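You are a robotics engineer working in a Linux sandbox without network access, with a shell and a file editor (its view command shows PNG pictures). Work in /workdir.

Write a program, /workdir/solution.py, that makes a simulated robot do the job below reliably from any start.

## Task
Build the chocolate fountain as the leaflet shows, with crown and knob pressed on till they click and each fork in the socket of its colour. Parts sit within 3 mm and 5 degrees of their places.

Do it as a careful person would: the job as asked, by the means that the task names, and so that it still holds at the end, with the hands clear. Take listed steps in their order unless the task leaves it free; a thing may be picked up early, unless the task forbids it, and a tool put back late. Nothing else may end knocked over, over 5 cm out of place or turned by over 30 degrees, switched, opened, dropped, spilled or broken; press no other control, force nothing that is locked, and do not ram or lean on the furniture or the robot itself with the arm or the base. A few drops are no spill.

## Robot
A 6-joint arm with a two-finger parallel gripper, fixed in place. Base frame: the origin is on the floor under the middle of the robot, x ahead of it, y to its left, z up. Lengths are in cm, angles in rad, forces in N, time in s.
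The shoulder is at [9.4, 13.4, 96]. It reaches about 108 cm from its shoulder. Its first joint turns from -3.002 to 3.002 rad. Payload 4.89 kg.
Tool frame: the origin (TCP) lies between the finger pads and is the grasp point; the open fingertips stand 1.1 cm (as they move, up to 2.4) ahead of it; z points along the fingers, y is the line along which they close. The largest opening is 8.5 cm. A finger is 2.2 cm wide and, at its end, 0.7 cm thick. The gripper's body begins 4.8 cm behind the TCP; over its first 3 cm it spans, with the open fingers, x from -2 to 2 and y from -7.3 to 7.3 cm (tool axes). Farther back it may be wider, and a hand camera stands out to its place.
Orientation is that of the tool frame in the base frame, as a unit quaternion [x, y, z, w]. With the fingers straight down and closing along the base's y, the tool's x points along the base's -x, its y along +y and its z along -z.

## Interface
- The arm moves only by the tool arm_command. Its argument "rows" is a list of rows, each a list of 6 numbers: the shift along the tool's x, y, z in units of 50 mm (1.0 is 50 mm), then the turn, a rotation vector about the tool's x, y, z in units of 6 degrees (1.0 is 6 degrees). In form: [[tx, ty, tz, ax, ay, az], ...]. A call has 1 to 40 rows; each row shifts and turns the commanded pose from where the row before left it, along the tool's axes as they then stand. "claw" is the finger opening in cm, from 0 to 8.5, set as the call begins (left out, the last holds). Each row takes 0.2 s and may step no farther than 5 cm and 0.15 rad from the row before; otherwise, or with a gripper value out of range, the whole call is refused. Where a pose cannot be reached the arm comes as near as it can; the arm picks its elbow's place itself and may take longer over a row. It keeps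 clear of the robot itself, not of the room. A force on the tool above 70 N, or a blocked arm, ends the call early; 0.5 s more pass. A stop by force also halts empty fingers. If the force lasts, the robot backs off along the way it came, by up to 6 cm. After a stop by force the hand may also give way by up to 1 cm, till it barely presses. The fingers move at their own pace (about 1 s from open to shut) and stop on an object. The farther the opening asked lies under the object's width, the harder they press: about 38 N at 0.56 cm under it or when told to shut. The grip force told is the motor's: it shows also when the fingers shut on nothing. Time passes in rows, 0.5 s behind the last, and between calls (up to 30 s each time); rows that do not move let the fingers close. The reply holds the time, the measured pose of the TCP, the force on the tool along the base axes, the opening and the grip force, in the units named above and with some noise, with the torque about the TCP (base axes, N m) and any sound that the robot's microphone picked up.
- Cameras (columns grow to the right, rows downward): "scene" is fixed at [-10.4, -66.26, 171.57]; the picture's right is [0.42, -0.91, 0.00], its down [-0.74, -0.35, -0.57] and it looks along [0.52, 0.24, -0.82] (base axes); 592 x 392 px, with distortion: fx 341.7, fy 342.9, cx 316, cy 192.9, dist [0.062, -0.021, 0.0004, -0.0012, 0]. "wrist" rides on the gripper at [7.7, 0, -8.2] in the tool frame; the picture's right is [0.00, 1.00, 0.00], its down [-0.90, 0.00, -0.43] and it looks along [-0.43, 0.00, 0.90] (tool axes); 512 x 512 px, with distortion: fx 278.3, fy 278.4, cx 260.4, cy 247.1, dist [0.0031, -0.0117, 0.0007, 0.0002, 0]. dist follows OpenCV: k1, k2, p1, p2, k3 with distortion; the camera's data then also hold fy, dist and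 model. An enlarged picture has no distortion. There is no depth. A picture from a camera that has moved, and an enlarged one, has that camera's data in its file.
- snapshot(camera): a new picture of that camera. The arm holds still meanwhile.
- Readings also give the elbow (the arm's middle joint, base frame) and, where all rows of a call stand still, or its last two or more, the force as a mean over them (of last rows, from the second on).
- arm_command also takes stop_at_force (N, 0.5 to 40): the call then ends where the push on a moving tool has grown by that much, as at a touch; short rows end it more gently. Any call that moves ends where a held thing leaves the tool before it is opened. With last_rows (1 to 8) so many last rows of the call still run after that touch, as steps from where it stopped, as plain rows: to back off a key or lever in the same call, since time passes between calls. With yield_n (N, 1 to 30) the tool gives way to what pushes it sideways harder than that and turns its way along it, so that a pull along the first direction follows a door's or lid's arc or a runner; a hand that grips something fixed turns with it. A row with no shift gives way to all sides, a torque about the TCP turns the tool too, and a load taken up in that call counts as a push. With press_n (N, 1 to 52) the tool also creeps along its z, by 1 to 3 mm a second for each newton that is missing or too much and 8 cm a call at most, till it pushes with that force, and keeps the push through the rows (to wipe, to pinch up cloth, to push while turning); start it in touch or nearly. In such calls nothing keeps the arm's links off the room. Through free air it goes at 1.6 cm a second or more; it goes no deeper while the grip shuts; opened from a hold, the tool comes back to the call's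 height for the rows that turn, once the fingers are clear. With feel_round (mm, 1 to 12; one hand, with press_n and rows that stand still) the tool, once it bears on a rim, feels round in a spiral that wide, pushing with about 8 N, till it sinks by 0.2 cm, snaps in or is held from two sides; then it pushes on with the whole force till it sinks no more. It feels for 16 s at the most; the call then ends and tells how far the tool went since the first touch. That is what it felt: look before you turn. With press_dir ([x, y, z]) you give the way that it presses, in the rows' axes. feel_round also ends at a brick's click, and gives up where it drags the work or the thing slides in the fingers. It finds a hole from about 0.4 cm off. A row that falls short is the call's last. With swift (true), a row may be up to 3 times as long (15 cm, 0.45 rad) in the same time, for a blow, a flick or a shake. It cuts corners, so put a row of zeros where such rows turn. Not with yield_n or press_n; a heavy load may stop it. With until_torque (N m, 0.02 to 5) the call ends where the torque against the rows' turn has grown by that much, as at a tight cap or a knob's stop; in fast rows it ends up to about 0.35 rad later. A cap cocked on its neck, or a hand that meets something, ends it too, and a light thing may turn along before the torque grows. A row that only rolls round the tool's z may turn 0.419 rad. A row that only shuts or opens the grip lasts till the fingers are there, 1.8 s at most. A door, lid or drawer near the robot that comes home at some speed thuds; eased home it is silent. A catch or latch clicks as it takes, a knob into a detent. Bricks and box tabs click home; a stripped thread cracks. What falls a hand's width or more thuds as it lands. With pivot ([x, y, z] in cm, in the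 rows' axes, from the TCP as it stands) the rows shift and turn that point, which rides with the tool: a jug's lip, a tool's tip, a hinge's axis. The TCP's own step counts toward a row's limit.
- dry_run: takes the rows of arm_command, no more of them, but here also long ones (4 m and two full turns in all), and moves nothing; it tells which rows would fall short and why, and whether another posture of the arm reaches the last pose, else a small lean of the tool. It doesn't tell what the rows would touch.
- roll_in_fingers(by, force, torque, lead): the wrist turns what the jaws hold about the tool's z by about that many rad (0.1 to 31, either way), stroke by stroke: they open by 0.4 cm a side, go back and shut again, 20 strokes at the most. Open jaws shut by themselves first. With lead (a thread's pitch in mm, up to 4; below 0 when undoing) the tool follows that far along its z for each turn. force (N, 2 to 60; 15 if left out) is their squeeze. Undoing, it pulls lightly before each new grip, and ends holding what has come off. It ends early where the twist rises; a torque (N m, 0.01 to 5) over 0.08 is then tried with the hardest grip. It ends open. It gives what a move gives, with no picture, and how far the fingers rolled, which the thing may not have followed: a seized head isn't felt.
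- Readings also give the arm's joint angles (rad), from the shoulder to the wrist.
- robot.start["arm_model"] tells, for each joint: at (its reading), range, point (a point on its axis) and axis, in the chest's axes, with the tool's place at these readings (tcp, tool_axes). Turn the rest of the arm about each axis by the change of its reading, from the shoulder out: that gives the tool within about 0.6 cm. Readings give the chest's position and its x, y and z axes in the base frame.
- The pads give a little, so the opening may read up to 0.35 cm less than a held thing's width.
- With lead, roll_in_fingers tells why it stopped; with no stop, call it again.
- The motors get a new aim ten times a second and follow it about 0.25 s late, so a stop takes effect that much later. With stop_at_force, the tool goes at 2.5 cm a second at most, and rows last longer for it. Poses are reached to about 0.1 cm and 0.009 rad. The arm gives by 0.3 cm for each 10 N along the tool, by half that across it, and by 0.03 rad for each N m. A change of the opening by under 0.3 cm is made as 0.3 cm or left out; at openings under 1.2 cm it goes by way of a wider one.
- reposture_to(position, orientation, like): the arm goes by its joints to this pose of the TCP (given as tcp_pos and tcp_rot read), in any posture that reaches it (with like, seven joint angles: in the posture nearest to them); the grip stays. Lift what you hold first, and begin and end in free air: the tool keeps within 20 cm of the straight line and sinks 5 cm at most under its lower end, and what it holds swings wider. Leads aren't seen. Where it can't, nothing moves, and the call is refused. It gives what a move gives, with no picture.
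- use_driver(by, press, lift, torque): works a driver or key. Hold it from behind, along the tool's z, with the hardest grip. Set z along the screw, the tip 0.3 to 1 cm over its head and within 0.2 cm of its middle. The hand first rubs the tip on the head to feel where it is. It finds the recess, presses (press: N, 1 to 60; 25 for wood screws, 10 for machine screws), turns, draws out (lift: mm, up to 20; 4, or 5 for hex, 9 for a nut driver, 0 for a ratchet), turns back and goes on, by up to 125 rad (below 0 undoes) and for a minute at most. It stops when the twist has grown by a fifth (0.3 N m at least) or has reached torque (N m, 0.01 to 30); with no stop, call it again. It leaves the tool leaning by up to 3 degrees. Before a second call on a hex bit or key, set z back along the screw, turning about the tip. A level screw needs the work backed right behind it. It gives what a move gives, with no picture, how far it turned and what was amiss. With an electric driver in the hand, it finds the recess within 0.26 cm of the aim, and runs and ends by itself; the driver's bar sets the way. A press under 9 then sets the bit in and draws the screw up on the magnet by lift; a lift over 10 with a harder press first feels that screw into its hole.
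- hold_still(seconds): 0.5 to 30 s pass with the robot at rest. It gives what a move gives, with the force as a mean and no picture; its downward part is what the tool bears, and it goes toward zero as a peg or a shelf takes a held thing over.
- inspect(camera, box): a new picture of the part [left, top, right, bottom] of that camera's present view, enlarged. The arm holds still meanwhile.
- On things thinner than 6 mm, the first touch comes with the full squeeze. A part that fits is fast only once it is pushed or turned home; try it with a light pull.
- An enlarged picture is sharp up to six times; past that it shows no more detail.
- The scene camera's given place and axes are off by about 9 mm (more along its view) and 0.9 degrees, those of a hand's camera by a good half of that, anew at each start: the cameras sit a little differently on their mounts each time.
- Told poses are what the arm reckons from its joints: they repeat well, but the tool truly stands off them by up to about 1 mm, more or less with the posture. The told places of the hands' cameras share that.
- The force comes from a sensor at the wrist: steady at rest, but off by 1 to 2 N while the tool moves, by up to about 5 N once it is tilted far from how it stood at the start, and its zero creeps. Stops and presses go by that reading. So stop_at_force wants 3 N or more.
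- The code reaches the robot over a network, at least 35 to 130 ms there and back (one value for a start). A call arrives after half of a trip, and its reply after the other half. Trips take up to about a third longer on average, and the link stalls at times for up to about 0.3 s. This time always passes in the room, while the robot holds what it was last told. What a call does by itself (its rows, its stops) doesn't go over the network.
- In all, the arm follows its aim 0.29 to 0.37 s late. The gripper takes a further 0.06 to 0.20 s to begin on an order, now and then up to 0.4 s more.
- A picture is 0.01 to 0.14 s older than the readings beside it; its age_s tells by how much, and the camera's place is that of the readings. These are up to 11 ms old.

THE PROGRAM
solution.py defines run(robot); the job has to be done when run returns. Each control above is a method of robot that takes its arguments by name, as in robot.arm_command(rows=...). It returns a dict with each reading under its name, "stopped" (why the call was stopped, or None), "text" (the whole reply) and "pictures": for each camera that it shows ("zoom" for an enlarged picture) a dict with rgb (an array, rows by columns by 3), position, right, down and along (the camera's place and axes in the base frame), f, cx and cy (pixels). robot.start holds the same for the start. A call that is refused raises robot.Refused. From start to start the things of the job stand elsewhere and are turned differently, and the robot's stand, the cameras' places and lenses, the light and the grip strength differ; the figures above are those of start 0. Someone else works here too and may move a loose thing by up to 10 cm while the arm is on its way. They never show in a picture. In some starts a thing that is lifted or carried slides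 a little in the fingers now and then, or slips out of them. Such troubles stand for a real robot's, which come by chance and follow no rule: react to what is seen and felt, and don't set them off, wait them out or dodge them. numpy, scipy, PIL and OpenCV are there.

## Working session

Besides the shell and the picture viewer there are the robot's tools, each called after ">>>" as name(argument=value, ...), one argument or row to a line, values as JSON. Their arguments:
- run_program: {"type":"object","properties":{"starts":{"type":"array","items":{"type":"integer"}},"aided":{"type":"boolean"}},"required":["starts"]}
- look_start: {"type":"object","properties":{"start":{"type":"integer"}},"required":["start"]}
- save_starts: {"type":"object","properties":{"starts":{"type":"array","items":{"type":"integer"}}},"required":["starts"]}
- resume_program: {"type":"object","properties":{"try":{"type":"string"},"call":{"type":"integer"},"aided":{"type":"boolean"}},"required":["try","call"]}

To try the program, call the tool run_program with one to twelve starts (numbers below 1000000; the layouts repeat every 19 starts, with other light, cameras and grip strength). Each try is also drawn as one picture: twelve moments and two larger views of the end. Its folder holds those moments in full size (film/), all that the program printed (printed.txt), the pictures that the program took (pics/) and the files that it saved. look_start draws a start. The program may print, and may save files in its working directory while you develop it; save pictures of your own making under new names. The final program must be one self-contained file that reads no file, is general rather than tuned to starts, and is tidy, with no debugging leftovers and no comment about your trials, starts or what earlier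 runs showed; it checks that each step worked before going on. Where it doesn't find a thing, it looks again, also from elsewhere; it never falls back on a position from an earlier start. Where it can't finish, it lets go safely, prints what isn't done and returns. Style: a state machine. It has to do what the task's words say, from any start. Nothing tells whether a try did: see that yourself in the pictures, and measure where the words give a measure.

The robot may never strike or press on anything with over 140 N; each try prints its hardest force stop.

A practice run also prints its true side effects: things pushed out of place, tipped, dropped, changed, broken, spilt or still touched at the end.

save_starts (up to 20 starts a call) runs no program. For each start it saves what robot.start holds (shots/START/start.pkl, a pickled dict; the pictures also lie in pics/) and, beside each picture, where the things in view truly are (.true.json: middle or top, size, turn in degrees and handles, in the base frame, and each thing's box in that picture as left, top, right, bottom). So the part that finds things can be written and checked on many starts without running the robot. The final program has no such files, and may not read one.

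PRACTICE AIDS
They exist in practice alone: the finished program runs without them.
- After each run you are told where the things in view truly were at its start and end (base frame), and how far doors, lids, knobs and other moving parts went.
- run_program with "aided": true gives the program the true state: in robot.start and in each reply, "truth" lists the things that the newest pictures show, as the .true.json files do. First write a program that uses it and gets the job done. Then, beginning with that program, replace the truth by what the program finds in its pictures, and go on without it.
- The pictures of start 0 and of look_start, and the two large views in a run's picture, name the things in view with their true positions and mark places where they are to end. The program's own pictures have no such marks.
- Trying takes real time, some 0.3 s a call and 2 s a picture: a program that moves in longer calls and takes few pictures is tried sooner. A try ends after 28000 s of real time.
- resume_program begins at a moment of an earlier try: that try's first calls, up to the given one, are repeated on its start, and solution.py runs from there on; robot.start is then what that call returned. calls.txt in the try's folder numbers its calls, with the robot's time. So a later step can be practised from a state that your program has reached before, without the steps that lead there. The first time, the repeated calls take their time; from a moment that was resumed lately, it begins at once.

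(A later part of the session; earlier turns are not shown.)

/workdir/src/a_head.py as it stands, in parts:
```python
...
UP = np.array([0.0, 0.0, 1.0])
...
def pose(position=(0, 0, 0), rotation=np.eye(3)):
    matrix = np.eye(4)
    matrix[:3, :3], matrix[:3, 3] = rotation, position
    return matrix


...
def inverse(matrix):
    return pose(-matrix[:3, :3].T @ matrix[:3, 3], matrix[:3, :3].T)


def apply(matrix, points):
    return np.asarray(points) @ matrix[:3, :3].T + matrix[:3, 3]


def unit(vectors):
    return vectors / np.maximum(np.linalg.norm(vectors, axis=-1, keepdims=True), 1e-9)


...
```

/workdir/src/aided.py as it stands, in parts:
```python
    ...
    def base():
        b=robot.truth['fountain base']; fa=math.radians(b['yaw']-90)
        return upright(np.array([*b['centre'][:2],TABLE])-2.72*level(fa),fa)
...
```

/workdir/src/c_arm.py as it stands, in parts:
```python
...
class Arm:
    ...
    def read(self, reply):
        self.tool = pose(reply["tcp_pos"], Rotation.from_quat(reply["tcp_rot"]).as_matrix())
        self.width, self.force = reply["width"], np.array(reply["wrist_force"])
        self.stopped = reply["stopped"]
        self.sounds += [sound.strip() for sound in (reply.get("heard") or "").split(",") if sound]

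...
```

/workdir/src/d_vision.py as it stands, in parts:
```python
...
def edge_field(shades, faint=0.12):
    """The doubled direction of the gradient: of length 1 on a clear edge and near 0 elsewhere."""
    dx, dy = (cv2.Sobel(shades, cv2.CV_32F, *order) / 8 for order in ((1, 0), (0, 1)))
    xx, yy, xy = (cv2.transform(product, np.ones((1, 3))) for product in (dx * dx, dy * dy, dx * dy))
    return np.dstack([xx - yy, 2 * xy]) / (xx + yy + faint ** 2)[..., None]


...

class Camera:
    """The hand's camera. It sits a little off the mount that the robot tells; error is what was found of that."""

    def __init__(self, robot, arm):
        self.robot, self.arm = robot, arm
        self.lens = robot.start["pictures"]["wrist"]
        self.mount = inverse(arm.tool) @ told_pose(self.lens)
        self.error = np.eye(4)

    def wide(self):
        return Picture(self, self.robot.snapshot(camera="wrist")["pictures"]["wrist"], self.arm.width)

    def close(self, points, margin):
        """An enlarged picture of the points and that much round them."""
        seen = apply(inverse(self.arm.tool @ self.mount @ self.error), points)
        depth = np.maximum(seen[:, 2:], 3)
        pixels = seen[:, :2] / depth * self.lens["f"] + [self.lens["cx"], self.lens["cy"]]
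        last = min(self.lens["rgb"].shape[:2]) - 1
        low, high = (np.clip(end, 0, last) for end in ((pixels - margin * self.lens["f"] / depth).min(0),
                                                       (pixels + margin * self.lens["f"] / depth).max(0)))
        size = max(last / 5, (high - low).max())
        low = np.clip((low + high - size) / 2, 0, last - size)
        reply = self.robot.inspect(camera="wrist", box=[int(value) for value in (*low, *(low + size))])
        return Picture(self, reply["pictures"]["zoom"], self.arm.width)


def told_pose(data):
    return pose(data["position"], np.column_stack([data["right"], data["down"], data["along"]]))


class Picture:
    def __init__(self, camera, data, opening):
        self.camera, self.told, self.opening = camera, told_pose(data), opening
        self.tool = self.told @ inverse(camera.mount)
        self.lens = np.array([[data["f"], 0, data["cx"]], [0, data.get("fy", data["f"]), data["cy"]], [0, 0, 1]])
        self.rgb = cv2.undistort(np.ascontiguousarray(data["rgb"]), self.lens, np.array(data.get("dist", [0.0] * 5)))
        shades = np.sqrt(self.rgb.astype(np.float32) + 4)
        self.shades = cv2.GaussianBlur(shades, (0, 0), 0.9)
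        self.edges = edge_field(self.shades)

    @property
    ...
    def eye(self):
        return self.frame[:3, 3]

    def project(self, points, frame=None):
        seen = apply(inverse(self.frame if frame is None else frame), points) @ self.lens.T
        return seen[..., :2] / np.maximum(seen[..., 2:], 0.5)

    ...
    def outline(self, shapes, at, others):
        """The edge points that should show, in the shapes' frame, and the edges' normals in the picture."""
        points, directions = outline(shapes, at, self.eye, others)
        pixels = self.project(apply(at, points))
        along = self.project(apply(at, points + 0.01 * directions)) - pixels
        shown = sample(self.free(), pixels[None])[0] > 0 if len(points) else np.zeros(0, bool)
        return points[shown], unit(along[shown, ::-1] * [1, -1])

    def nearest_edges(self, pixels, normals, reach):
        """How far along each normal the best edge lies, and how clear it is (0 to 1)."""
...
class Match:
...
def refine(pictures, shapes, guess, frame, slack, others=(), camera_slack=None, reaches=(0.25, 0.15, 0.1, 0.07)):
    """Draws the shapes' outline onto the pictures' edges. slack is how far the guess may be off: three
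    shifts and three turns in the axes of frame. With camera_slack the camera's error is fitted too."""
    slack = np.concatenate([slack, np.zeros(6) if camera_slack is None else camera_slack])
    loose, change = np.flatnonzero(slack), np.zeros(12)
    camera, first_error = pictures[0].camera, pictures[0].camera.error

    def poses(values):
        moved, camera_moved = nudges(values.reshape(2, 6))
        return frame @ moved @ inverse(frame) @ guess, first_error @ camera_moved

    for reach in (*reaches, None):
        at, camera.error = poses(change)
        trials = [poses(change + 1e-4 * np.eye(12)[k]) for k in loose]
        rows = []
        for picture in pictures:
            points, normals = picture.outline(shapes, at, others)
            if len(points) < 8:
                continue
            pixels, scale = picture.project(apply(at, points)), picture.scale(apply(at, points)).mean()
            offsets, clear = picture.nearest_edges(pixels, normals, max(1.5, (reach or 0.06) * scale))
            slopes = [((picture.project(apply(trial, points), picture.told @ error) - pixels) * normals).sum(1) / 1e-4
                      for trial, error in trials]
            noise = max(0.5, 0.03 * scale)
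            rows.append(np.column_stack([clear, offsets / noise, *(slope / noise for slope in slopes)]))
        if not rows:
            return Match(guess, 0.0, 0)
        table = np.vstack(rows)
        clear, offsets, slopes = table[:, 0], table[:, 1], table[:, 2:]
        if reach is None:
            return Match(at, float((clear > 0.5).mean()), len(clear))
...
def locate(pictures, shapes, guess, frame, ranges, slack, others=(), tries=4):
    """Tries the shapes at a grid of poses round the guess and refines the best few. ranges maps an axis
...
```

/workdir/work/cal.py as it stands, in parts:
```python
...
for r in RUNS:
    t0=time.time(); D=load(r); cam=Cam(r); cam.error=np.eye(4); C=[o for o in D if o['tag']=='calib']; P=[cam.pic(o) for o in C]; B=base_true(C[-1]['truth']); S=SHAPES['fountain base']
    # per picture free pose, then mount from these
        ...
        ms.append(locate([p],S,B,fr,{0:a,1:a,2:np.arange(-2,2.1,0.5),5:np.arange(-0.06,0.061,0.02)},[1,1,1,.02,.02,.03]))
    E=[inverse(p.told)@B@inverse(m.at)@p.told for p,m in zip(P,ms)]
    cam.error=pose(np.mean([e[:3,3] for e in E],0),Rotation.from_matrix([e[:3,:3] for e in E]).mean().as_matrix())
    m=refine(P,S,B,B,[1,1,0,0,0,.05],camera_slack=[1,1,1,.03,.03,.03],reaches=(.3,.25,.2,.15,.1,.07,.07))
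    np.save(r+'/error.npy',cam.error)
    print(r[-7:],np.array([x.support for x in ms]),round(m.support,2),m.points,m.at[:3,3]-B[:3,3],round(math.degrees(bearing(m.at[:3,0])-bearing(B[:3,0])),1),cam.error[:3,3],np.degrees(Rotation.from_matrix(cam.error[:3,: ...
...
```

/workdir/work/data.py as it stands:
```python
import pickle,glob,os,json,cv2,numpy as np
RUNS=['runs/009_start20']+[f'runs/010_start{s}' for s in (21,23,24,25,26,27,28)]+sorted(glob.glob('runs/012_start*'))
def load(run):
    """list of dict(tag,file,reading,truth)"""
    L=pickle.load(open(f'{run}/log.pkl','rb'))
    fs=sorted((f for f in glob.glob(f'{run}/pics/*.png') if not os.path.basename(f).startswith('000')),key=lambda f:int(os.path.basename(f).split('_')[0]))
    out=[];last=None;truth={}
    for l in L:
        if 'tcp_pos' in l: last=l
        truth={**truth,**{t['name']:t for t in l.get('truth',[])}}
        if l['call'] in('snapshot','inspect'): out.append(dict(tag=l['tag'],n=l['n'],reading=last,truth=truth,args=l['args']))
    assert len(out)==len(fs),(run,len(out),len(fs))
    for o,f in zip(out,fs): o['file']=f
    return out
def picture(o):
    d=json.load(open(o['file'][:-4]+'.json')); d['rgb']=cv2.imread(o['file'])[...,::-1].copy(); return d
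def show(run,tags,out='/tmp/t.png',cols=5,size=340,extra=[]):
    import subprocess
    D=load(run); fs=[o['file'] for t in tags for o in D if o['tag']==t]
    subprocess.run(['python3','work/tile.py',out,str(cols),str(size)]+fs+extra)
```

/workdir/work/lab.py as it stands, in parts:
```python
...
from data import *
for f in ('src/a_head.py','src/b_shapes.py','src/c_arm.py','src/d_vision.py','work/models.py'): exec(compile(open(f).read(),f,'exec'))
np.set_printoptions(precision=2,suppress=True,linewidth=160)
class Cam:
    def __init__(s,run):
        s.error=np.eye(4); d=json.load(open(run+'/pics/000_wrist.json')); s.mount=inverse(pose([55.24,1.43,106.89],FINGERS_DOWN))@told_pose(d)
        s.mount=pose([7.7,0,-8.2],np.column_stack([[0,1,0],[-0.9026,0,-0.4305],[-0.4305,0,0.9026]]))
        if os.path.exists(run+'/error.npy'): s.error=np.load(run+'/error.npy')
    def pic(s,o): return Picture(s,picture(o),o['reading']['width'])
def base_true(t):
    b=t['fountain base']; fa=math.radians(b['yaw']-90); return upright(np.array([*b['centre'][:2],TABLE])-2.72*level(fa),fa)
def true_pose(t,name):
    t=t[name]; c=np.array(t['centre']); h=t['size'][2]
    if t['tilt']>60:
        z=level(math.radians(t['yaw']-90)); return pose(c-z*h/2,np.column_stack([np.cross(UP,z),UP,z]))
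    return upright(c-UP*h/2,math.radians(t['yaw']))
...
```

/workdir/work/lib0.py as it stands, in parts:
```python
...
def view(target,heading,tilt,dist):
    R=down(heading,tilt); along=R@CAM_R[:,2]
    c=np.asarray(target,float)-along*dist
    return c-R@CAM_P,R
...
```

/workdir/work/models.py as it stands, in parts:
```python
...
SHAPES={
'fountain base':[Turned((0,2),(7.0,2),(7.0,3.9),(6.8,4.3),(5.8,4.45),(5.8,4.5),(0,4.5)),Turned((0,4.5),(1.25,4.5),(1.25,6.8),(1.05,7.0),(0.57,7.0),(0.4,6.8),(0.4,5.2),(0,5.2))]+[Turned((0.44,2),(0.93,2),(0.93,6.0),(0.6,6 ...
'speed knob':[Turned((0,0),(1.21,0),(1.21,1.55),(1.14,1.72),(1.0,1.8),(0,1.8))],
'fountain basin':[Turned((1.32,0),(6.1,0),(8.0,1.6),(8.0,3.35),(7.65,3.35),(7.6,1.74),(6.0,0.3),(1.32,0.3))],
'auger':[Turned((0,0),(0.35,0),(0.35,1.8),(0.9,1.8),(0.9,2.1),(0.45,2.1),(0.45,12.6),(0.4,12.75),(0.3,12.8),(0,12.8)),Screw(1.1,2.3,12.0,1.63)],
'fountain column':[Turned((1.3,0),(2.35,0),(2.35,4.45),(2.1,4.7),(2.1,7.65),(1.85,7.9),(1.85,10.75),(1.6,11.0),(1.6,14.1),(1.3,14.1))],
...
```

View /tmp/t.png

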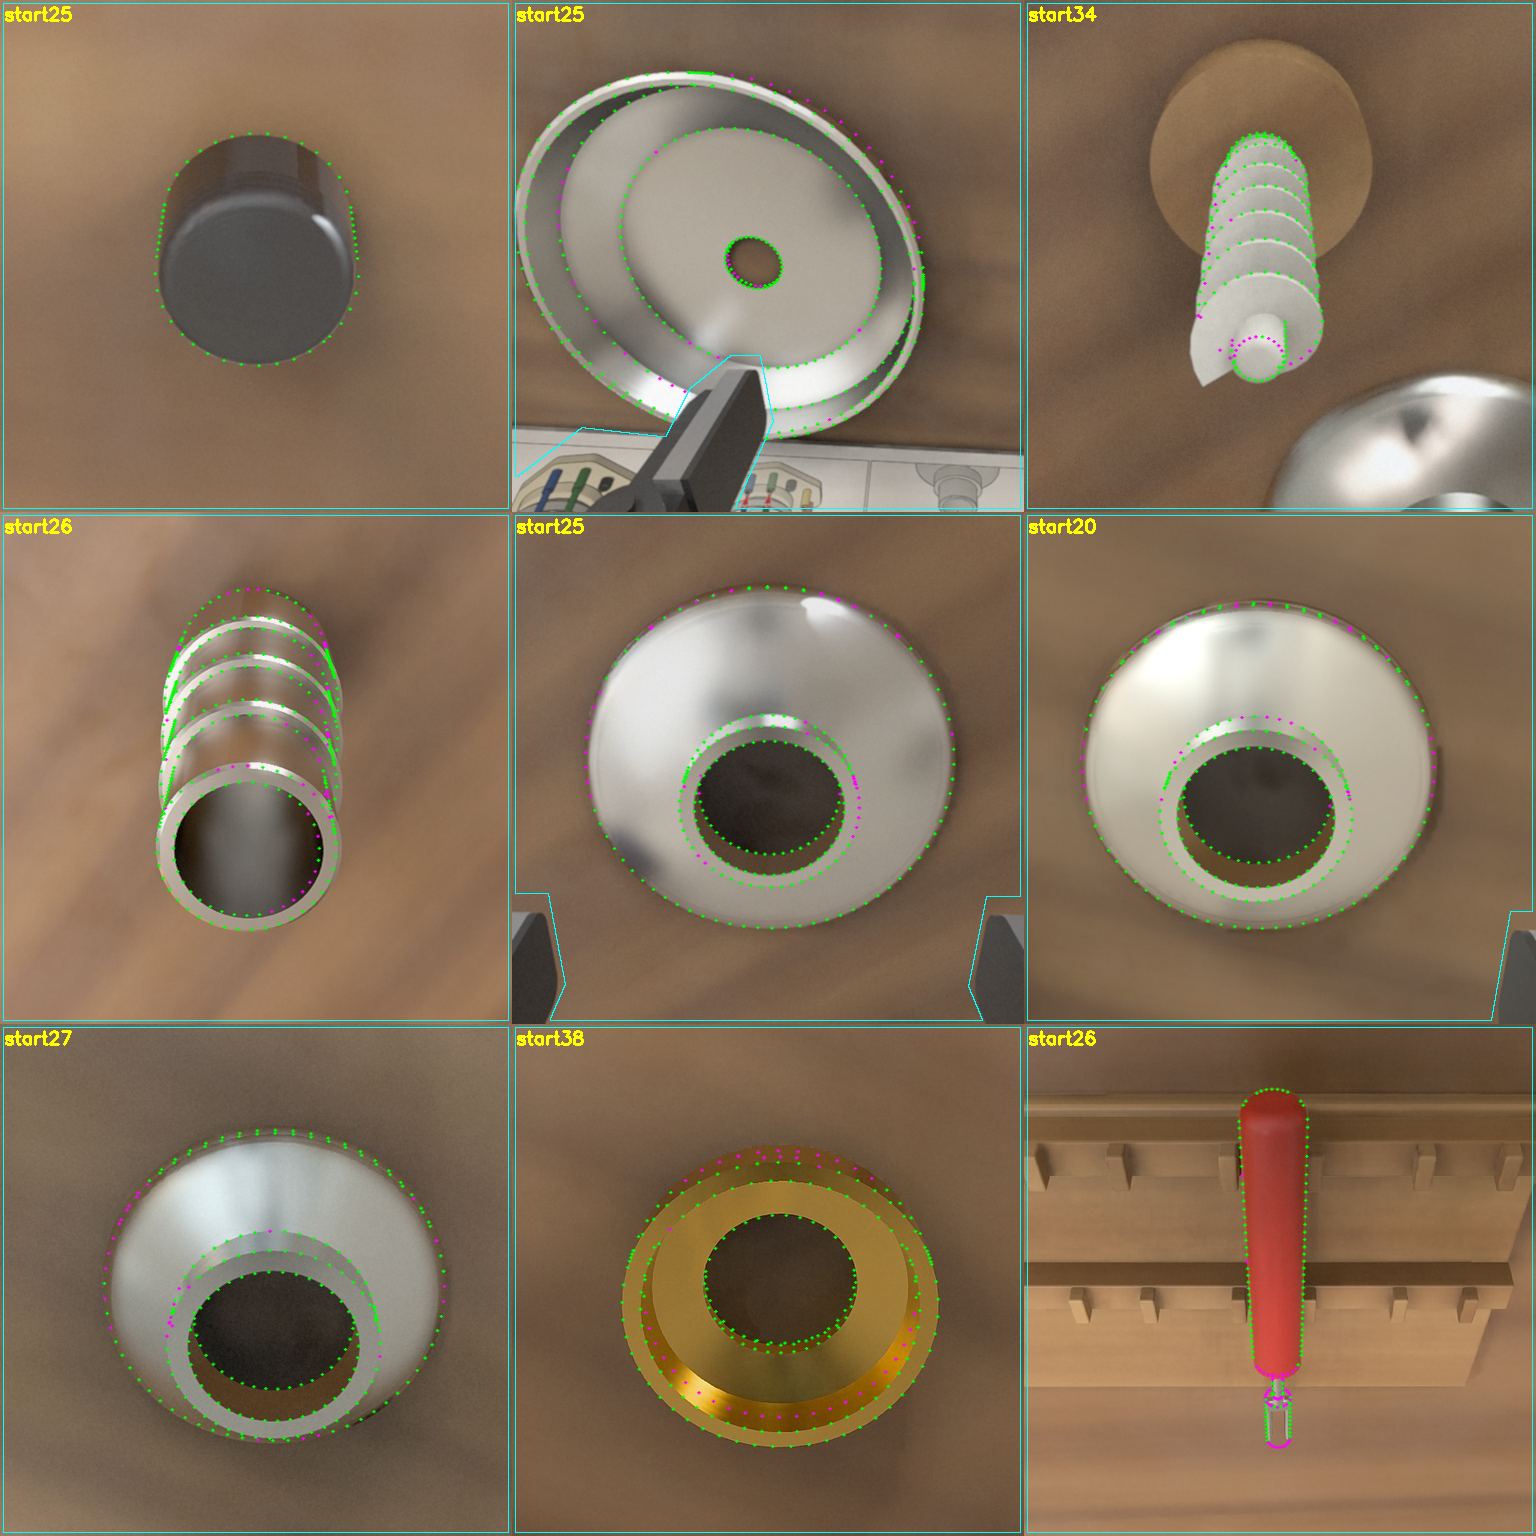

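```bash
cd /workdir && cat > work/parts2.py <<'E'
exec(open('work/lab.py').read())
names=['speed knob','fountain basin','fountain column','large tier','medium tier','small tier','fountain crown']
for r in RUNS[:12]:
    D=load(r); cam=Cam(r); row=[]
    for name in names:
        for tag in ('look','near'):
            o=[o for o in D if o['tag']==tag+' '+name][-1]; p=cam.pic(o); T=true_pose(o['truth'],name); S=SHAPES[name]; a=np.arange(-0.5,0.51,0.1)
            m=locate([p],S,T,T,{0:a,1:a},[.5,.5,0,0,0,0],tries=1); row.append(m.at[:2,3]-T[:2,3])
    row=np.array(row)
    print(r[-7:],'look x',(row[::2,0]*100).round().astype(int),'y',(row[::2,1]*100).round().astype(int),'near-look x',((row[1::2,0]-row[::2,0])*100).round().astype(int),'y',((row[1::2,1]-row[::2,1])*100).round().astype(int))
E
python3 work/parts2.py
```

```text
start20 look x [15 14 14  8 14 22 22] y [-23 -26 -31 -34 -31 -23 -29] near-look x [ 1 -1 -2 -1  3 -1 -5] y [-1  3 -2  1 -2 -2 -1]
start21 look x [ -9 -14  -1  -6  -5   2  -6] y [21 11 15 14 17  8 15] near-look x [ 2 -1  1  1  3  4  0] y [ 3 -1 -3  1  0  2  1]
start23 look x [-17  -3  -1  -4  -3  -6  -3] y [18  7 15 17 10  8 12] near-look x [ 2 -2 -2 -2  2  3 -1] y [ 3 -2 -3  0  0  0  0]
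start24 look x [ -2 -27  -4   2  -6 -10  -9] y [11 17 -1 -2  8 13 12] near-look x [-2  2  0 -1  3 -1 -2] y [-3  2 -2  1 -2  0 -1]
start25 look x [11 10  7  1  7 19 12] y [12  6  8  6  7 11  9] near-look x [-1  1  0 -1  2  0 -2] y [-2  3 -4 -2  1  2 -2]
start26 look x [10 16 -3  3 10 10 19] y [ 7  7  5  0  2 10  2] near-look x [-1 -1  5  0  7  0 -5] y [-3  0 -3 -1  0  1  1]
start27 look x [ -2 -15  -7  -9  -7  -4 -10] y [ 8 11 10  3  9 14 11] near-look x [-3  2  0  1  1  4  1] y [ 0 -1 -2 -4 -2  0  2]
start28 look x [18 16 15 19 23 18 24] y [ 0  4  0 -4 -4 -1 -2] near-look x [-2 -2 -2 -4 -2  1 -1] y [-1  0 -2 -1  1 -1 -2]
start22 look x [-10  -6 -15 -13  -4 -11 -15] y [ 9  8  1  1  4 10  6] near-look x [1 0 4 0 5 2 0] y [-1 -3 -4 -2 -5  0 -2]
start29 look x [ 0  8 -5  1  4 -1 -2] y [-12 -17 -20 -16  -8 -21  -8] near-look x [-2 -1  1 -2  2  2  2] y [-2  0  0  1 -4  2 -1]
start30 look x [ 0 -6 -3 -2 -1  3  1] y [ -7 -16 -19 -24 -18 -15  -7] near-look x [ 1  0  3  0  2  2 -1] y [ 1  2 -1 -2 -1  0  1]
start31 look x [ -7  -9  -4   3  -2   1 -10] y [ -9  -6 -15 -15  -6 -10  -5] near-look x [ 2  3 -4 -2  1 -2 -1] y [-1 -1 -6 -3 -5 -3  1]
```

```bash
cd /workdir && cat > work/mount.py <<'E'
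exec(open('work/lab.py').read())
for r in RUNS[:12]:
    A=[];b=[];ang=[];tags=[]
    for o in load(r):
        if o['args']['camera']!='wrist': continue
        d=json.load(open(o['file'][:-4]+'.json')); rd=o['reading']; T=pose(rd['tcp_pos'],Rotation.from_quat(rd['tcp_rot']).as_matrix())
        A.append(np.hstack([T[:3,:3],np.eye(3)])); b.append(np.array(d['position'])-T[:3,3]); tags.append(o['tag'])
        ang.append(Rotation.from_matrix(T[:3,:3].T@told_pose(d)[:3,:3]).as_rotvec())
    A=np.array(A);b=np.array(b); k=np.array([t.split(' ')[0] in('near','held','lifted','both','calib','look') for t in tags])
    x=np.linalg.lstsq(A[k].reshape(-1,6),b[k].ravel(),rcond=None)[0]; res=np.linalg.norm(A@x-b,axis=1)
    print(r[-7:],x,'res',np.percentile(res,[50,90,100]),tags[res.argmax()],np.degrees(np.std(ang,0)),rd['chest position'])
E
python3 work/mount.py; python3 - <<'E'
import pickle
for s in (1,2,3,4):
    d=pickle.load(open(f'/workdir/shots/{s}/start.pkl','rb')); print(d['tcp_pos'],d['tcp_rot'],d['pictures']['wrist']['position'],d['chest position'])
E
```

```text
start20 [ 7.69 -0.   -8.14  0.08 -0.15 -0.09] res [0.03 0.05 0.06] over fountain basin [0.07 0.05 0.05] [-0.0, -0.0, 96.0]
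start21 [ 7.69  0.   -8.16  0.02  0.17 -0.09] res [0.03 0.04 0.06] lifted small tier [0.06 0.06 0.05] [-0.01, 0.0, 96.0]
start23 [ 7.69 -0.   -8.14  0.03  0.13 -0.07] res [0.03 0.05 0.07] held fountain column [0.06 0.05 0.06] [0.01, 0.01, 95.99]
start24 [ 7.69 -0.   -8.16 -0.14 -0.02 -0.09] res [0.03 0.05 0.07] survey [0.05 0.06 0.05] [-0.01, 0.01, 96.01]
start25 [ 7.7  -0.01 -8.16  0.11  0.13 -0.1 ] res [0.02 0.04 0.06] placed blue dipping fork [0.06 0.07 0.04] [0.01, 0.02, 96.0]
start26 [ 7.69  0.01 -8.15  0.09  0.09 -0.06] res [0.03 0.04 0.06] near small tier [0.06 0.06 0.04] [-0.01, -0.0, 95.99]
start27 [ 7.7   0.   -8.15 -0.13  0.07 -0.08] res [0.03 0.04 0.05] look fountain crown [0.06 0.05 0.05] [0.01, -0.01, 95.99]
start28 [ 7.5   0.01 -7.74  0.18  0.01 -0.09] res [0.03 0.04 0.08] held fountain basin [0.09 0.08 0.04] [-0.02, -0.01, 95.99]
start22 [ 7.68 -0.   -8.14 -0.14  0.04 -0.06] res [0.03 0.04 0.05] calib [0.05 0.06 0.04] [0.02, 0.0, 96.01]
start29 [ 7.69 -0.   -8.13 -0.04 -0.12 -0.05] res [0.03 0.05 0.07] look speed knob [0.06 0.07 0.04] [-0.0, -0.02, 96.01]
start30 [ 7.69 -0.   -8.14 -0.08 -0.1  -0.05] res [0.03 0.04 0.06] over fountain column [0.06 0.06 0.06] [-0.01, -0.01, 96.0]
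start31 [ 7.69 -0.01 -8.13 -0.05 -0.13 -0.06] res [0.03 0.04 0.08] held fountain basin [0.08 0.09 0.05] [0.01, 0.0, 96.01]
[64.33, -3.07, 101.29] [-0.001, 1.0, -0.001, 0.0] [ 56.52  -3.03 109.39] [0.01, -0.0, 96.0]
[25.43, -44.91, 103.46] [0.0, 1.0, 0.001, 0.0] [ 17.71 -44.8  111.54] [-0.01, -0.01, 95.99]
[58.09, -4.61, 107.64] [0.0, 1.0, 0.0, 0.0] [ 50.33  -4.75 115.69] [-0.0, 0.02, 96.0]
[12.52, -54.43, 108.83] [0.0, 1.0, 0.0, 0.0] [  4.86 -54.6  116.87] [-0.0, 0.01, 96.0]
```

```bash
cd /workdir
python3 - <<'E'
s=open('src/d_vision.py').read()
a=s.index('class Camera:'); b=s.index('    def project(')
s=s[:a]+'''class Camera:
    """The hand's camera. Its mount starts as the robot tells it and is corrected by calibration."""

    def __init__(self, robot, arm):
        self.robot, self.arm = robot, arm
        self.lens = robot.start["pictures"]["wrist"]
        axes = np.column_stack([self.lens[axis] for axis in ("right", "down", "along")])
        self.mount = inverse(arm.tool) @ pose(self.lens["position"], axes)

    def wide(self):
        data = self.robot.snapshot(camera="wrist")["pictures"]["wrist"]
        return Picture(self, data, self.arm.tool, self.arm.width)

    def close(self, points, margin):
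        """An enlarged picture of the points and that much round them."""
        seen = apply(inverse(self.arm.tool @ self.mount), points)
        scale = self.lens["f"] / np.maximum(seen[:, 2:], 3)
        pixels = seen[:, :2] * scale + [self.lens["cx"], self.lens["cy"]]
        last = min(self.lens["rgb"].shape[:2]) - 1
        low, high = np.clip([(pixels - margin * scale).min(0), (pixels + margin * scale).max(0)], 0, last)
        size = max(last / 5, (high - low).max())
        low = np.clip((low + high - size) / 2, 0, last - size)
        data = self.robot.inspect(camera="wrist", box=[int(end) for end in (*low, *(low + size))])["pictures"]["zoom"]
        return Picture(self, data, self.arm.tool, self.arm.width)


class Picture:
    def __init__(self, camera, data, tool, opening):
        self.camera, self.tool, self.opening = camera, tool, opening
        self.lens = np.array([[data["f"], 0, data["cx"]], [0, data.get("fy", data["f"]), data["cy"]], [0, 0, 1]])
        self.rgb = cv2.undistort(np.ascontiguousarray(data["rgb"]), self.lens, np.array(data.get("dist", [0.0] * 5)))
        self.shades = cv2.GaussianBlur(np.sqrt(self.rgb.astype(np.float32) + 4), (0, 0), 0.9)
        self.edges = edge_field(self.shades)

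    @property
    def frame(self):
        return self.tool @ self.camera.mount

    @property
    def eye(self):
        return self.frame[:3, 3]

'''+s[b:]
s=s.replace("camera, first_error = pictures[0].camera, pictures[0].camera.error","camera, first_mount = pictures[0].camera, pictures[0].camera.mount").replace("first_error @","first_mount @").replace("at, camera.error =","at, camera.mount =").replace("picture.told @ error)","picture.tool @ mount)").replace("for trial, error in trials","for trial, mount in trials").replace("the camera's error is fitted too","the camera's mount is fitted too")
open('src/d_vision.py','w').write(s)
s=open('work/lab.py').read()
a=s.index('class Cam:'); b=s.index('def base_true')
s=s[:a]+'''NOMINAL=pose([7.7,0,-8.2],np.column_stack([[0,1,0],[-0.9026,0,-0.4305],[-0.4305,0,0.9026]]))
def tool_of(o): return pose(o['reading']['tcp_pos'],Rotation.from_quat(o['reading']['tcp_rot']).as_matrix())
class Cam:
    def __init__(s,run):
        s.mount=np.load(run+'/mount.npy') if os.path.exists(run+'/mount.npy') else NOMINAL
    def pic(s,o): return Picture(s,picture(o),tool_of(o),o['reading']['width'])
'''+s[b:]
open('work/lab.py','w').write(s)
s=open('work/cal.py').read()
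s=s.replace("cam.error=np.eye(4)","cam.mount=NOMINAL").replace("inverse(p.told)@B@inverse(m.at)@p.told","inverse(p.tool)@B@inverse(m.at)@p.frame").replace("cam.error=","cam.mount=").replace("np.save(r+'/error.npy',cam.error)","np.save(r+'/mount.npy',cam.mount); np.save(r+'/base.npy',m.at); cam.error=inverse(NOMINAL)@cam.mount")
open('work/cal.py','w').write(s)
E
python3 work/cal.py | cut -c1-75 | head -8
cat > work/prof.py <<'E'
exec(open('work/lab.py').read())
for name in sys.argv[1:]:
    S=SHAPES[name]; acc={}
    for r in RUNS:
        D=load(r); cam=Cam(r)
        for o in [o for o in D if o['tag'] in (('calib',) if 'base' in name else ('look '+name,'near '+name))][-3:]:
            p=cam.pic(o); a=np.arange(-0.4,0.41,0.1)
            if 'base' in name: m=Match(np.load(r+'/base.npy'),1,1)
            else:
                T=true_pose(o['truth'],name)
                if 'fork' in name: m=locate([p],S,T,pose(apply(T,[0,0,7]),T[:3,:3]),{0:a,2:a},[.5,0,.5,0,.1,0],tries=1)
                elif name=='auger': m=locate([p],S,T,T,{0:a,1:a,5:np.arange(0,6.28,0.3)},[.5,.5,0,0,0,1],tries=1)
                else: m=locate([p],S,T,T,{0:a,1:a},[.5,.5,0,0,0,0],tries=1)
            if m.support<0.5: continue
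            pts,n=p.outline(S,m.at,()); px=p.project(apply(m.at,pts)); sc=p.scale(apply(m.at,pts)).mean(); off,cl=p.nearest_edges(px,n,max(2,0.12*sc))
            for si,sh in enumerate(S):
                q=pts-sh.spot; rr=np.hypot(q[:,0],q[:,1]); out=unit(q*[1,1,0])
                J=np.stack([((p.project(apply(m.at,pts+1e-3*d))-px)*n).sum(1)/1e-3 for d in (out,UP,np.array([1.,0,0]),np.array([0,1.,0]))],1)/sc
                if isinstance(sh,Screw): groups=[('screw',np.abs(rr-sh.radius)<1e-4)]
                else:
                    groups=[((float(R),float(Z)),(np.abs(rr-R)<1e-4)&(np.abs(q[:,2]-Z)<1e-4)) for R,Z in sh.section]
                    for (R,Z),(R2,Z2) in zip(sh.section,np.roll(sh.section,-1,0)):
                        if R==R2 and Z2>Z: groups.append((('limb',float(R),float(Z)),(np.abs(rr-R)<1e-4)&(q[:,2]>Z+1e-3)&(q[:,2]<Z2-1e-3)))
                for key,k in groups:
                    if k.any(): acc.setdefault((si,key),[]).append(np.c_[J[k],off[k]/sc,cl[k]])
    print(name)
    for key,v in acc.items():
        v=np.vstack(v); A=v[:,:4] if 'base' in name else v[:,:2]; b=v[:,4]; x=np.zeros(A.shape[1])
        for it in range(15):
            w=v[:,5]**2/(1+((b-A@x)/0.02)**2); x=np.linalg.solve(A.T*w@A+np.eye(len(x))*w.sum()*0.002,A.T*w@b)
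        print('  ',key,len(v),'d',x,'inl',round(((np.abs(b-A@x)<0.04)&(v[:,5]>.5)).mean(),2))
E
python3 work/prof.py 'fountain base' 'speed knob' 'fountain basin' auger 'fountain column' 'large tier' 'medium tier' 'small tier' 'fountain crown' 'red dipping fork'
```

```text
start20 [0.84 0.81 0.84] 0.83 3000 [ 0.06 -0.13  0.  ] 0.8 [ 0.14  0.08 -0.
start21 [0.88 0.86 0.89] 0.88 2994 [-0.15  0.01  0.  ] 0.3 [0.28 0.4  0.95]
start23 [0.89 0.87 0.87] 0.88 3001 [-0.    0.06  0.  ] 0.0 [ 0.01 -0.31  0.
start24 [0.91 0.91 0.9 ] 0.9 2993 [-0.02  0.04  0.  ] -1.6 [-0.04  0.47  1.
start25 [0.83 0.83 0.83] 0.83 2988 [-0.04  0.03  0.  ] 0.3 [ 0.02  0.   -0.
start26 [0.86 0.88 0.9 ] 0.88 2998 [-0.02 -0.03  0.  ] -0.4 [0.21 0.45 0.73
start27 [0.91 0.88 0.92] 0.91 2981 [-0.02  0.04  0.  ] 0.6 [-0.08 -0.69  0.
start28 [0.9  0.88 0.91] 0.89 2987 [-0.08  0.01  0.  ] -0.3 [-0.02 -0.28 -1
fountain base
   (0, (7.0, 2.0)) 1329 d [-0.    0.07 -0.02 -0.  ] inl 0.56
   (0, (7.0, 3.9)) 1743 d [-0.01  0.05  0.01  0.01] inl 0.64
   (0, (6.8, 4.3)) 4320 d [ 0.07 -0.11  0.    0.  ] inl 0.47
   (0, (5.8, 4.45)) 4320 d [-0. -0.  0. -0.] inl 0.95
   (0, (5.8, 4.5)) 4320 d [-0.   -0.05  0.   -0.  ] inl 0.96
   (0, ('limb', 7.0, 2.0)) 1200 d [-0.09  0.   -0.02  0.  ] inl 0.58
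   (1, (1.25, 4.5)) 986 d [ 0.01 -0.02  0.   -0.  ] inl 0.83
   (1, (1.25, 6.8)) 2100 d [ 0.04 -0.05  0.   -0.  ] inl 0.67
   (1, (1.05, 7.0)) 1920 d [ 0.03 -0.01 -0.   -0.  ] inl 0.82
   (1, (0.57, 7.0)) 1560 d [ 0.    0.04 -0.   -0.  ] inl 0.87
   (1, (0.4, 6.8)) 707 d [ 0.04 -0.05 -0.02 -0.  ] inl 0.62
   (1, (0.4, 5.2)) 293 d [-0.01  0.02 -0.04  0.05] inl 0.23
   (1, ('limb', 1.25, 4.5)) 1440 d [ 0.01 -0.   -0.    0.01] inl 0.58
   (2, (0.93, 2.0)) 881 d [ 0.01 -0.   -0.    0.  ] inl 0.92
   (2, (0.93, 6.0)) 1860 d [ 0.02 -0.   -0.    0.  ] inl 0.91
   (2, (0.6, 6.0)) 1620 d [ 0.01  0.05 -0.01  0.  ] inl 0.71
   (2, (0.44, 5.85)) 1500 d [ 0.02 -0.01 -0.   -0.  ] inl 0.92
   (2, ('limb', 0.93, 2.0)) 2400 d [-0.02  0.   -0.    0.01] inl 0.74
   (3, (0.93, 2.0)) 876 d [ 0.01 -0.01  0.    0.  ] inl 0.92
   (3, (0.93, 6.0)) 1860 d [ 0.01 -0.01 -0.01 -0.  ] inl 0.88
   (3, (0.6, 6.0)) 1620 d [ 0.01  0.05 -0.   -0.  ] inl 0.7
   (3, (0.44, 5.85)) 1500 d [ 0.02  0.   -0.01 -0.  ] inl 0.9
   (3, ('limb', 0.93, 2.0)) 2400 d [-0.02 -0.    0.    0.  ] inl 0.75
   (4, (0.44, 2.0)) 101 d [0.03 0.01 0.01 0.  ] inl 0.46
   (4, (0.93, 2.0)) 880 d [ 0.01 -0.    0.   -0.  ] inl 0.88
   (4, (0.93, 6.0)) 1860 d [ 0.02  0.01 -0.   -0.  ] inl 0.9
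   (4, (0.6, 6.0)) 1620 d [0.01 0.06 0.   0.  ] inl 0.71
   (4, (0.44, 5.85)) 1500 d [ 0.02  0.01 -0.01  0.  ] inl 0.97
   (4, ('limb', 0.93, 2.0)) 2400 d [-0.01  0.   -0.    0.  ] inl 0.7
   (5, (0.93, 2.0)) 879 d [ 0.01  0.01  0.   -0.  ] inl 0.91
   (5, (0.93, 6.0)) 1860 d [ 0.01 -0.   -0.    0.  ] inl 0.91
   (5, (0.6, 6.0)) 1620 d [ 0.01  0.04 -0.    0.  ] inl 0.75
   (5, (0.44, 5.85)) 1500 d [ 0.02 -0.01 -0.01  0.01] inl 0.89
   (5, ('limb', 0.93, 2.0)) 2400 d [-0.01  0.   -0.01 -0.  ] inl 0.76
   (2, (0.44, 2.0)) 70 d [ 0.02  0.03 -0.01  0.  ] inl 0.64
   (5, (0.44, 2.0)) 58 d [ 0.05 -0.02  0.01  0.  ] inl 0.69
   (3, (0.44, 2.0)) 48 d [0.04 0.05 0.   0.01] inl 0.69
speed knob
   (0, (1.21, 0.0)) 615 d [-0.02 -0.  ] inl 0.97
   (0, (1.21, 1.55)) 315 d [-0.05  0.06] inl 1.0
   (0, (1.14, 1.72)) 401 d [-0.01 -0.02] inl 1.0
   (0, ('limb', 1.21, 0.0)) 640 d [-0.02  0.  ] inl 0.95
   (0, (1.0, 1.8)) 15 d [-0.01 -0.02] inl 1.0
fountain basin
   (0, (1.32, 0.0)) 811 d [ 0.04 -0.1 ] inl 0.49
   (0, (8.0, 1.6)) 735 d [-0.08  0.06] inl 0.6
   (0, (8.0, 3.35)) 1969 d [0.01 0.02] inl 0.89
   (0, (7.65, 3.35)) 1996 d [-0.01  0.03] inl 0.95
   (0, (7.6, 1.74)) 1502 d [-0.02 -0.07] inl 0.88
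   (0, (6.0, 0.3)) 2604 d [ 0.   -0.03] inl 0.89
   (0, (1.32, 0.3)) 1505 d [ 0.   -0.02] inl 1.0
   (0, ('limb', 8.0, 1.6)) 774 d [-0.01  0.  ] inl 0.88
auger
   (0, (0.35, 0.0)) 206 d [0.06 0.09] inl 0.76
   (0, (0.9, 1.8)) 539 d [-0.01  0.02] inl 0.93
   (0, (0.9, 2.1)) 517 d [ 0.03 -0.1 ] inl 0.9
   (0, (0.45, 12.6)) 200 d [-0.01  0.06] inl 0.72
   (0, (0.4, 12.75)) 960 d [ 0.03 -0.03] inl 0.57
   (0, ('limb', 0.9, 1.8)) 69 d [0.07 0.  ] inl 0.57
   (0, ('limb', 0.45, 2.1)) 408 d [-0.01 -0.  ] inl 0.84
   (1, 'screw') 4506 d [0.02 0.08] inl 0.83
fountain column
   (0, (2.35, 0.0)) 766 d [ 0.07 -0.07] inl 0.68
   (0, (2.35, 4.45)) 1131 d [0.03 0.11] inl 0.82
   (0, (2.1, 4.7)) 904 d [0.04 0.1 ] inl 0.69
   (0, (2.1, 7.65)) 1083 d [0.02 0.16] inl 0.8
   (0, (1.85, 7.9)) 861 d [0.03 0.13] inl 0.65
   (0, (1.85, 10.75)) 1048 d [0.02 0.14] inl 0.79
   (0, (1.6, 11.0)) 815 d [0.03 0.07] inl 0.57
   (0, (1.6, 14.1)) 1560 d [-0.01  0.04] inl 0.7
   (0, (1.3, 14.1)) 1400 d [0.02 0.03] inl 0.82
   (0, ('limb', 2.35, 0.0)) 1840 d [0.03 0.  ] inl 0.62
   (0, ('limb', 2.1, 4.7)) 1200 d [0.03 0.  ] inl 0.73
   (0, ('limb', 1.85, 7.9)) 1200 d [0.03 0.  ] inl 0.68
   (0, ('limb', 1.6, 11.0)) 1280 d [ 0.03 -0.  ] inl 0.61
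large tier
   (0, (2.17, 1.25)) 1076 d [0.02 0.01] inl 0.93
   (0, (5.9, 0.0)) 671 d [-0.04 -0.1 ] inl 0.39
   (0, (5.9, 0.25)) 2718 d [-0.04  0.07] inl 0.54
   (0, (2.6, 1.5)) 969 d [ 0.   -0.02] inl 0.79
   (0, (2.6, 2.5)) 2091 d [ 0.   -0.01] inl 0.84
   (0, (2.17, 2.5)) 1886 d [ 0.02 -0.02] inl 1.0
   (0, ('limb', 2.6, 1.5)) 410 d [-0.01 -0.  ] inl 0.72
medium tier
   (0, (1.92, 1.25)) 992 d [0.02 0.01] inl 0.93
   (0, (4.8, 0.0)) 855 d [-0.04 -0.11] inl 0.48
   (0, (4.8, 0.25)) 2792 d [-0.03  0.05] inl 0.65
   (0, (2.35, 1.5)) 925 d [ 0.01 -0.  ] inl 0.86
   (0, (2.35, 2.5)) 1984 d [ 0.   -0.01] inl 0.84
   (0, (1.92, 2.5)) 1776 d [ 0.02 -0.01] inl 1.0
   (0, ('limb', 2.35, 1.5)) 410 d [0. 0.] inl 0.86
   (0, (4.3, 0.0)) 9 d [-0.    0.05] inl 0.78
small tier
   (0, (1.67, 1.25)) 852 d [0.02 0.03] inl 0.92
   (0, (3.72, 0.0)) 907 d [0.   0.01] inl 0.7
   (0, (3.72, 0.25)) 2367 d [ 0.02 -0.05] inl 0.46
   (0, (2.1, 1.5)) 928 d [0. 0.] inl 0.87
   (0, (2.1, 2.5)) 1815 d [0. 0.] inl 0.92
   (0, (1.67, 2.5)) 1609 d [ 0.02 -0.  ] inl 1.0
   (0, ('limb', 2.1, 1.5)) 405 d [-0. -0.] inl 0.93
   (0, (3.22, 0.0)) 19 d [0.01 0.14] inl 0.53
fountain crown
   (0, (1.7, 0.0)) 472 d [-0.    0.07] inl 0.91
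   (0, (2.0, 0.0)) 335 d [0.06 0.  ] inl 0.46
   (0, (2.6, 1.6)) 799 d [ 0.   -0.26] inl 0.69
   (0, (2.6, 2.2)) 2040 d [0. 0.] inl 0.98
   (0, (2.3, 2.2)) 1880 d [-0.01 -0.  ] inl 0.96
   (0, (2.3, 1.7)) 1211 d [0.01 0.11] inl 0.2
   (0, (1.32, 1.1)) 1384 d [ 0.02 -0.  ] inl 0.98
   (0, (1.32, 0.8)) 770 d [ 0.04 -0.06] inl 0.72
   (0, ('limb', 2.6, 1.6)) 320 d [-0. -0.] inl 0.99
   (0, (2.0, 1.0)) 25 d [-0.12 -0.16] inl 0.36
   (0, ('limb', 2.0, 0.0)) 10 d [ 0. -0.] inl 0.1
red dipping fork
   (0, (0.45, 3.5)) 2 d [ 0.05 -0.06] inl 1.0
   (0, (0.6, 3.62)) 361 d [ 0.07 -0.04] inl 0.94
   (0, (0.65, 3.85)) 125 d [ 0.   -0.12] inl 0.97
   (0, (0.65, 10.2)) 97 d [0.   0.01] inl 0.97
   (0, (0.58, 10.43)) 287 d [ 0.01 -0.01] inl 1.0
   (0, (0.42, 10.57)) 131 d [ 0.01 -0.01] inl 1.0
   (0, ('limb', 0.65, 3.85)) 2432 d [ 0. -0.] inl 0.96
   (1, (0.36, 0.0)) 429 d [-0.03 -0.07] inl 0.1
   (1, (0.36, 2.0)) 741 d [0.02 0.11] inl 0.2
   (1, (0.14, 2.1)) 598 d [0.   0.02] inl 0.29
   (1, ('limb', 0.36, 0.0)) 760 d [ 0. -0.] inl 0.79
   (1, ('limb', 0.14, 2.1)) 264 d [-0.01 -0.  ] inl 0.46
```

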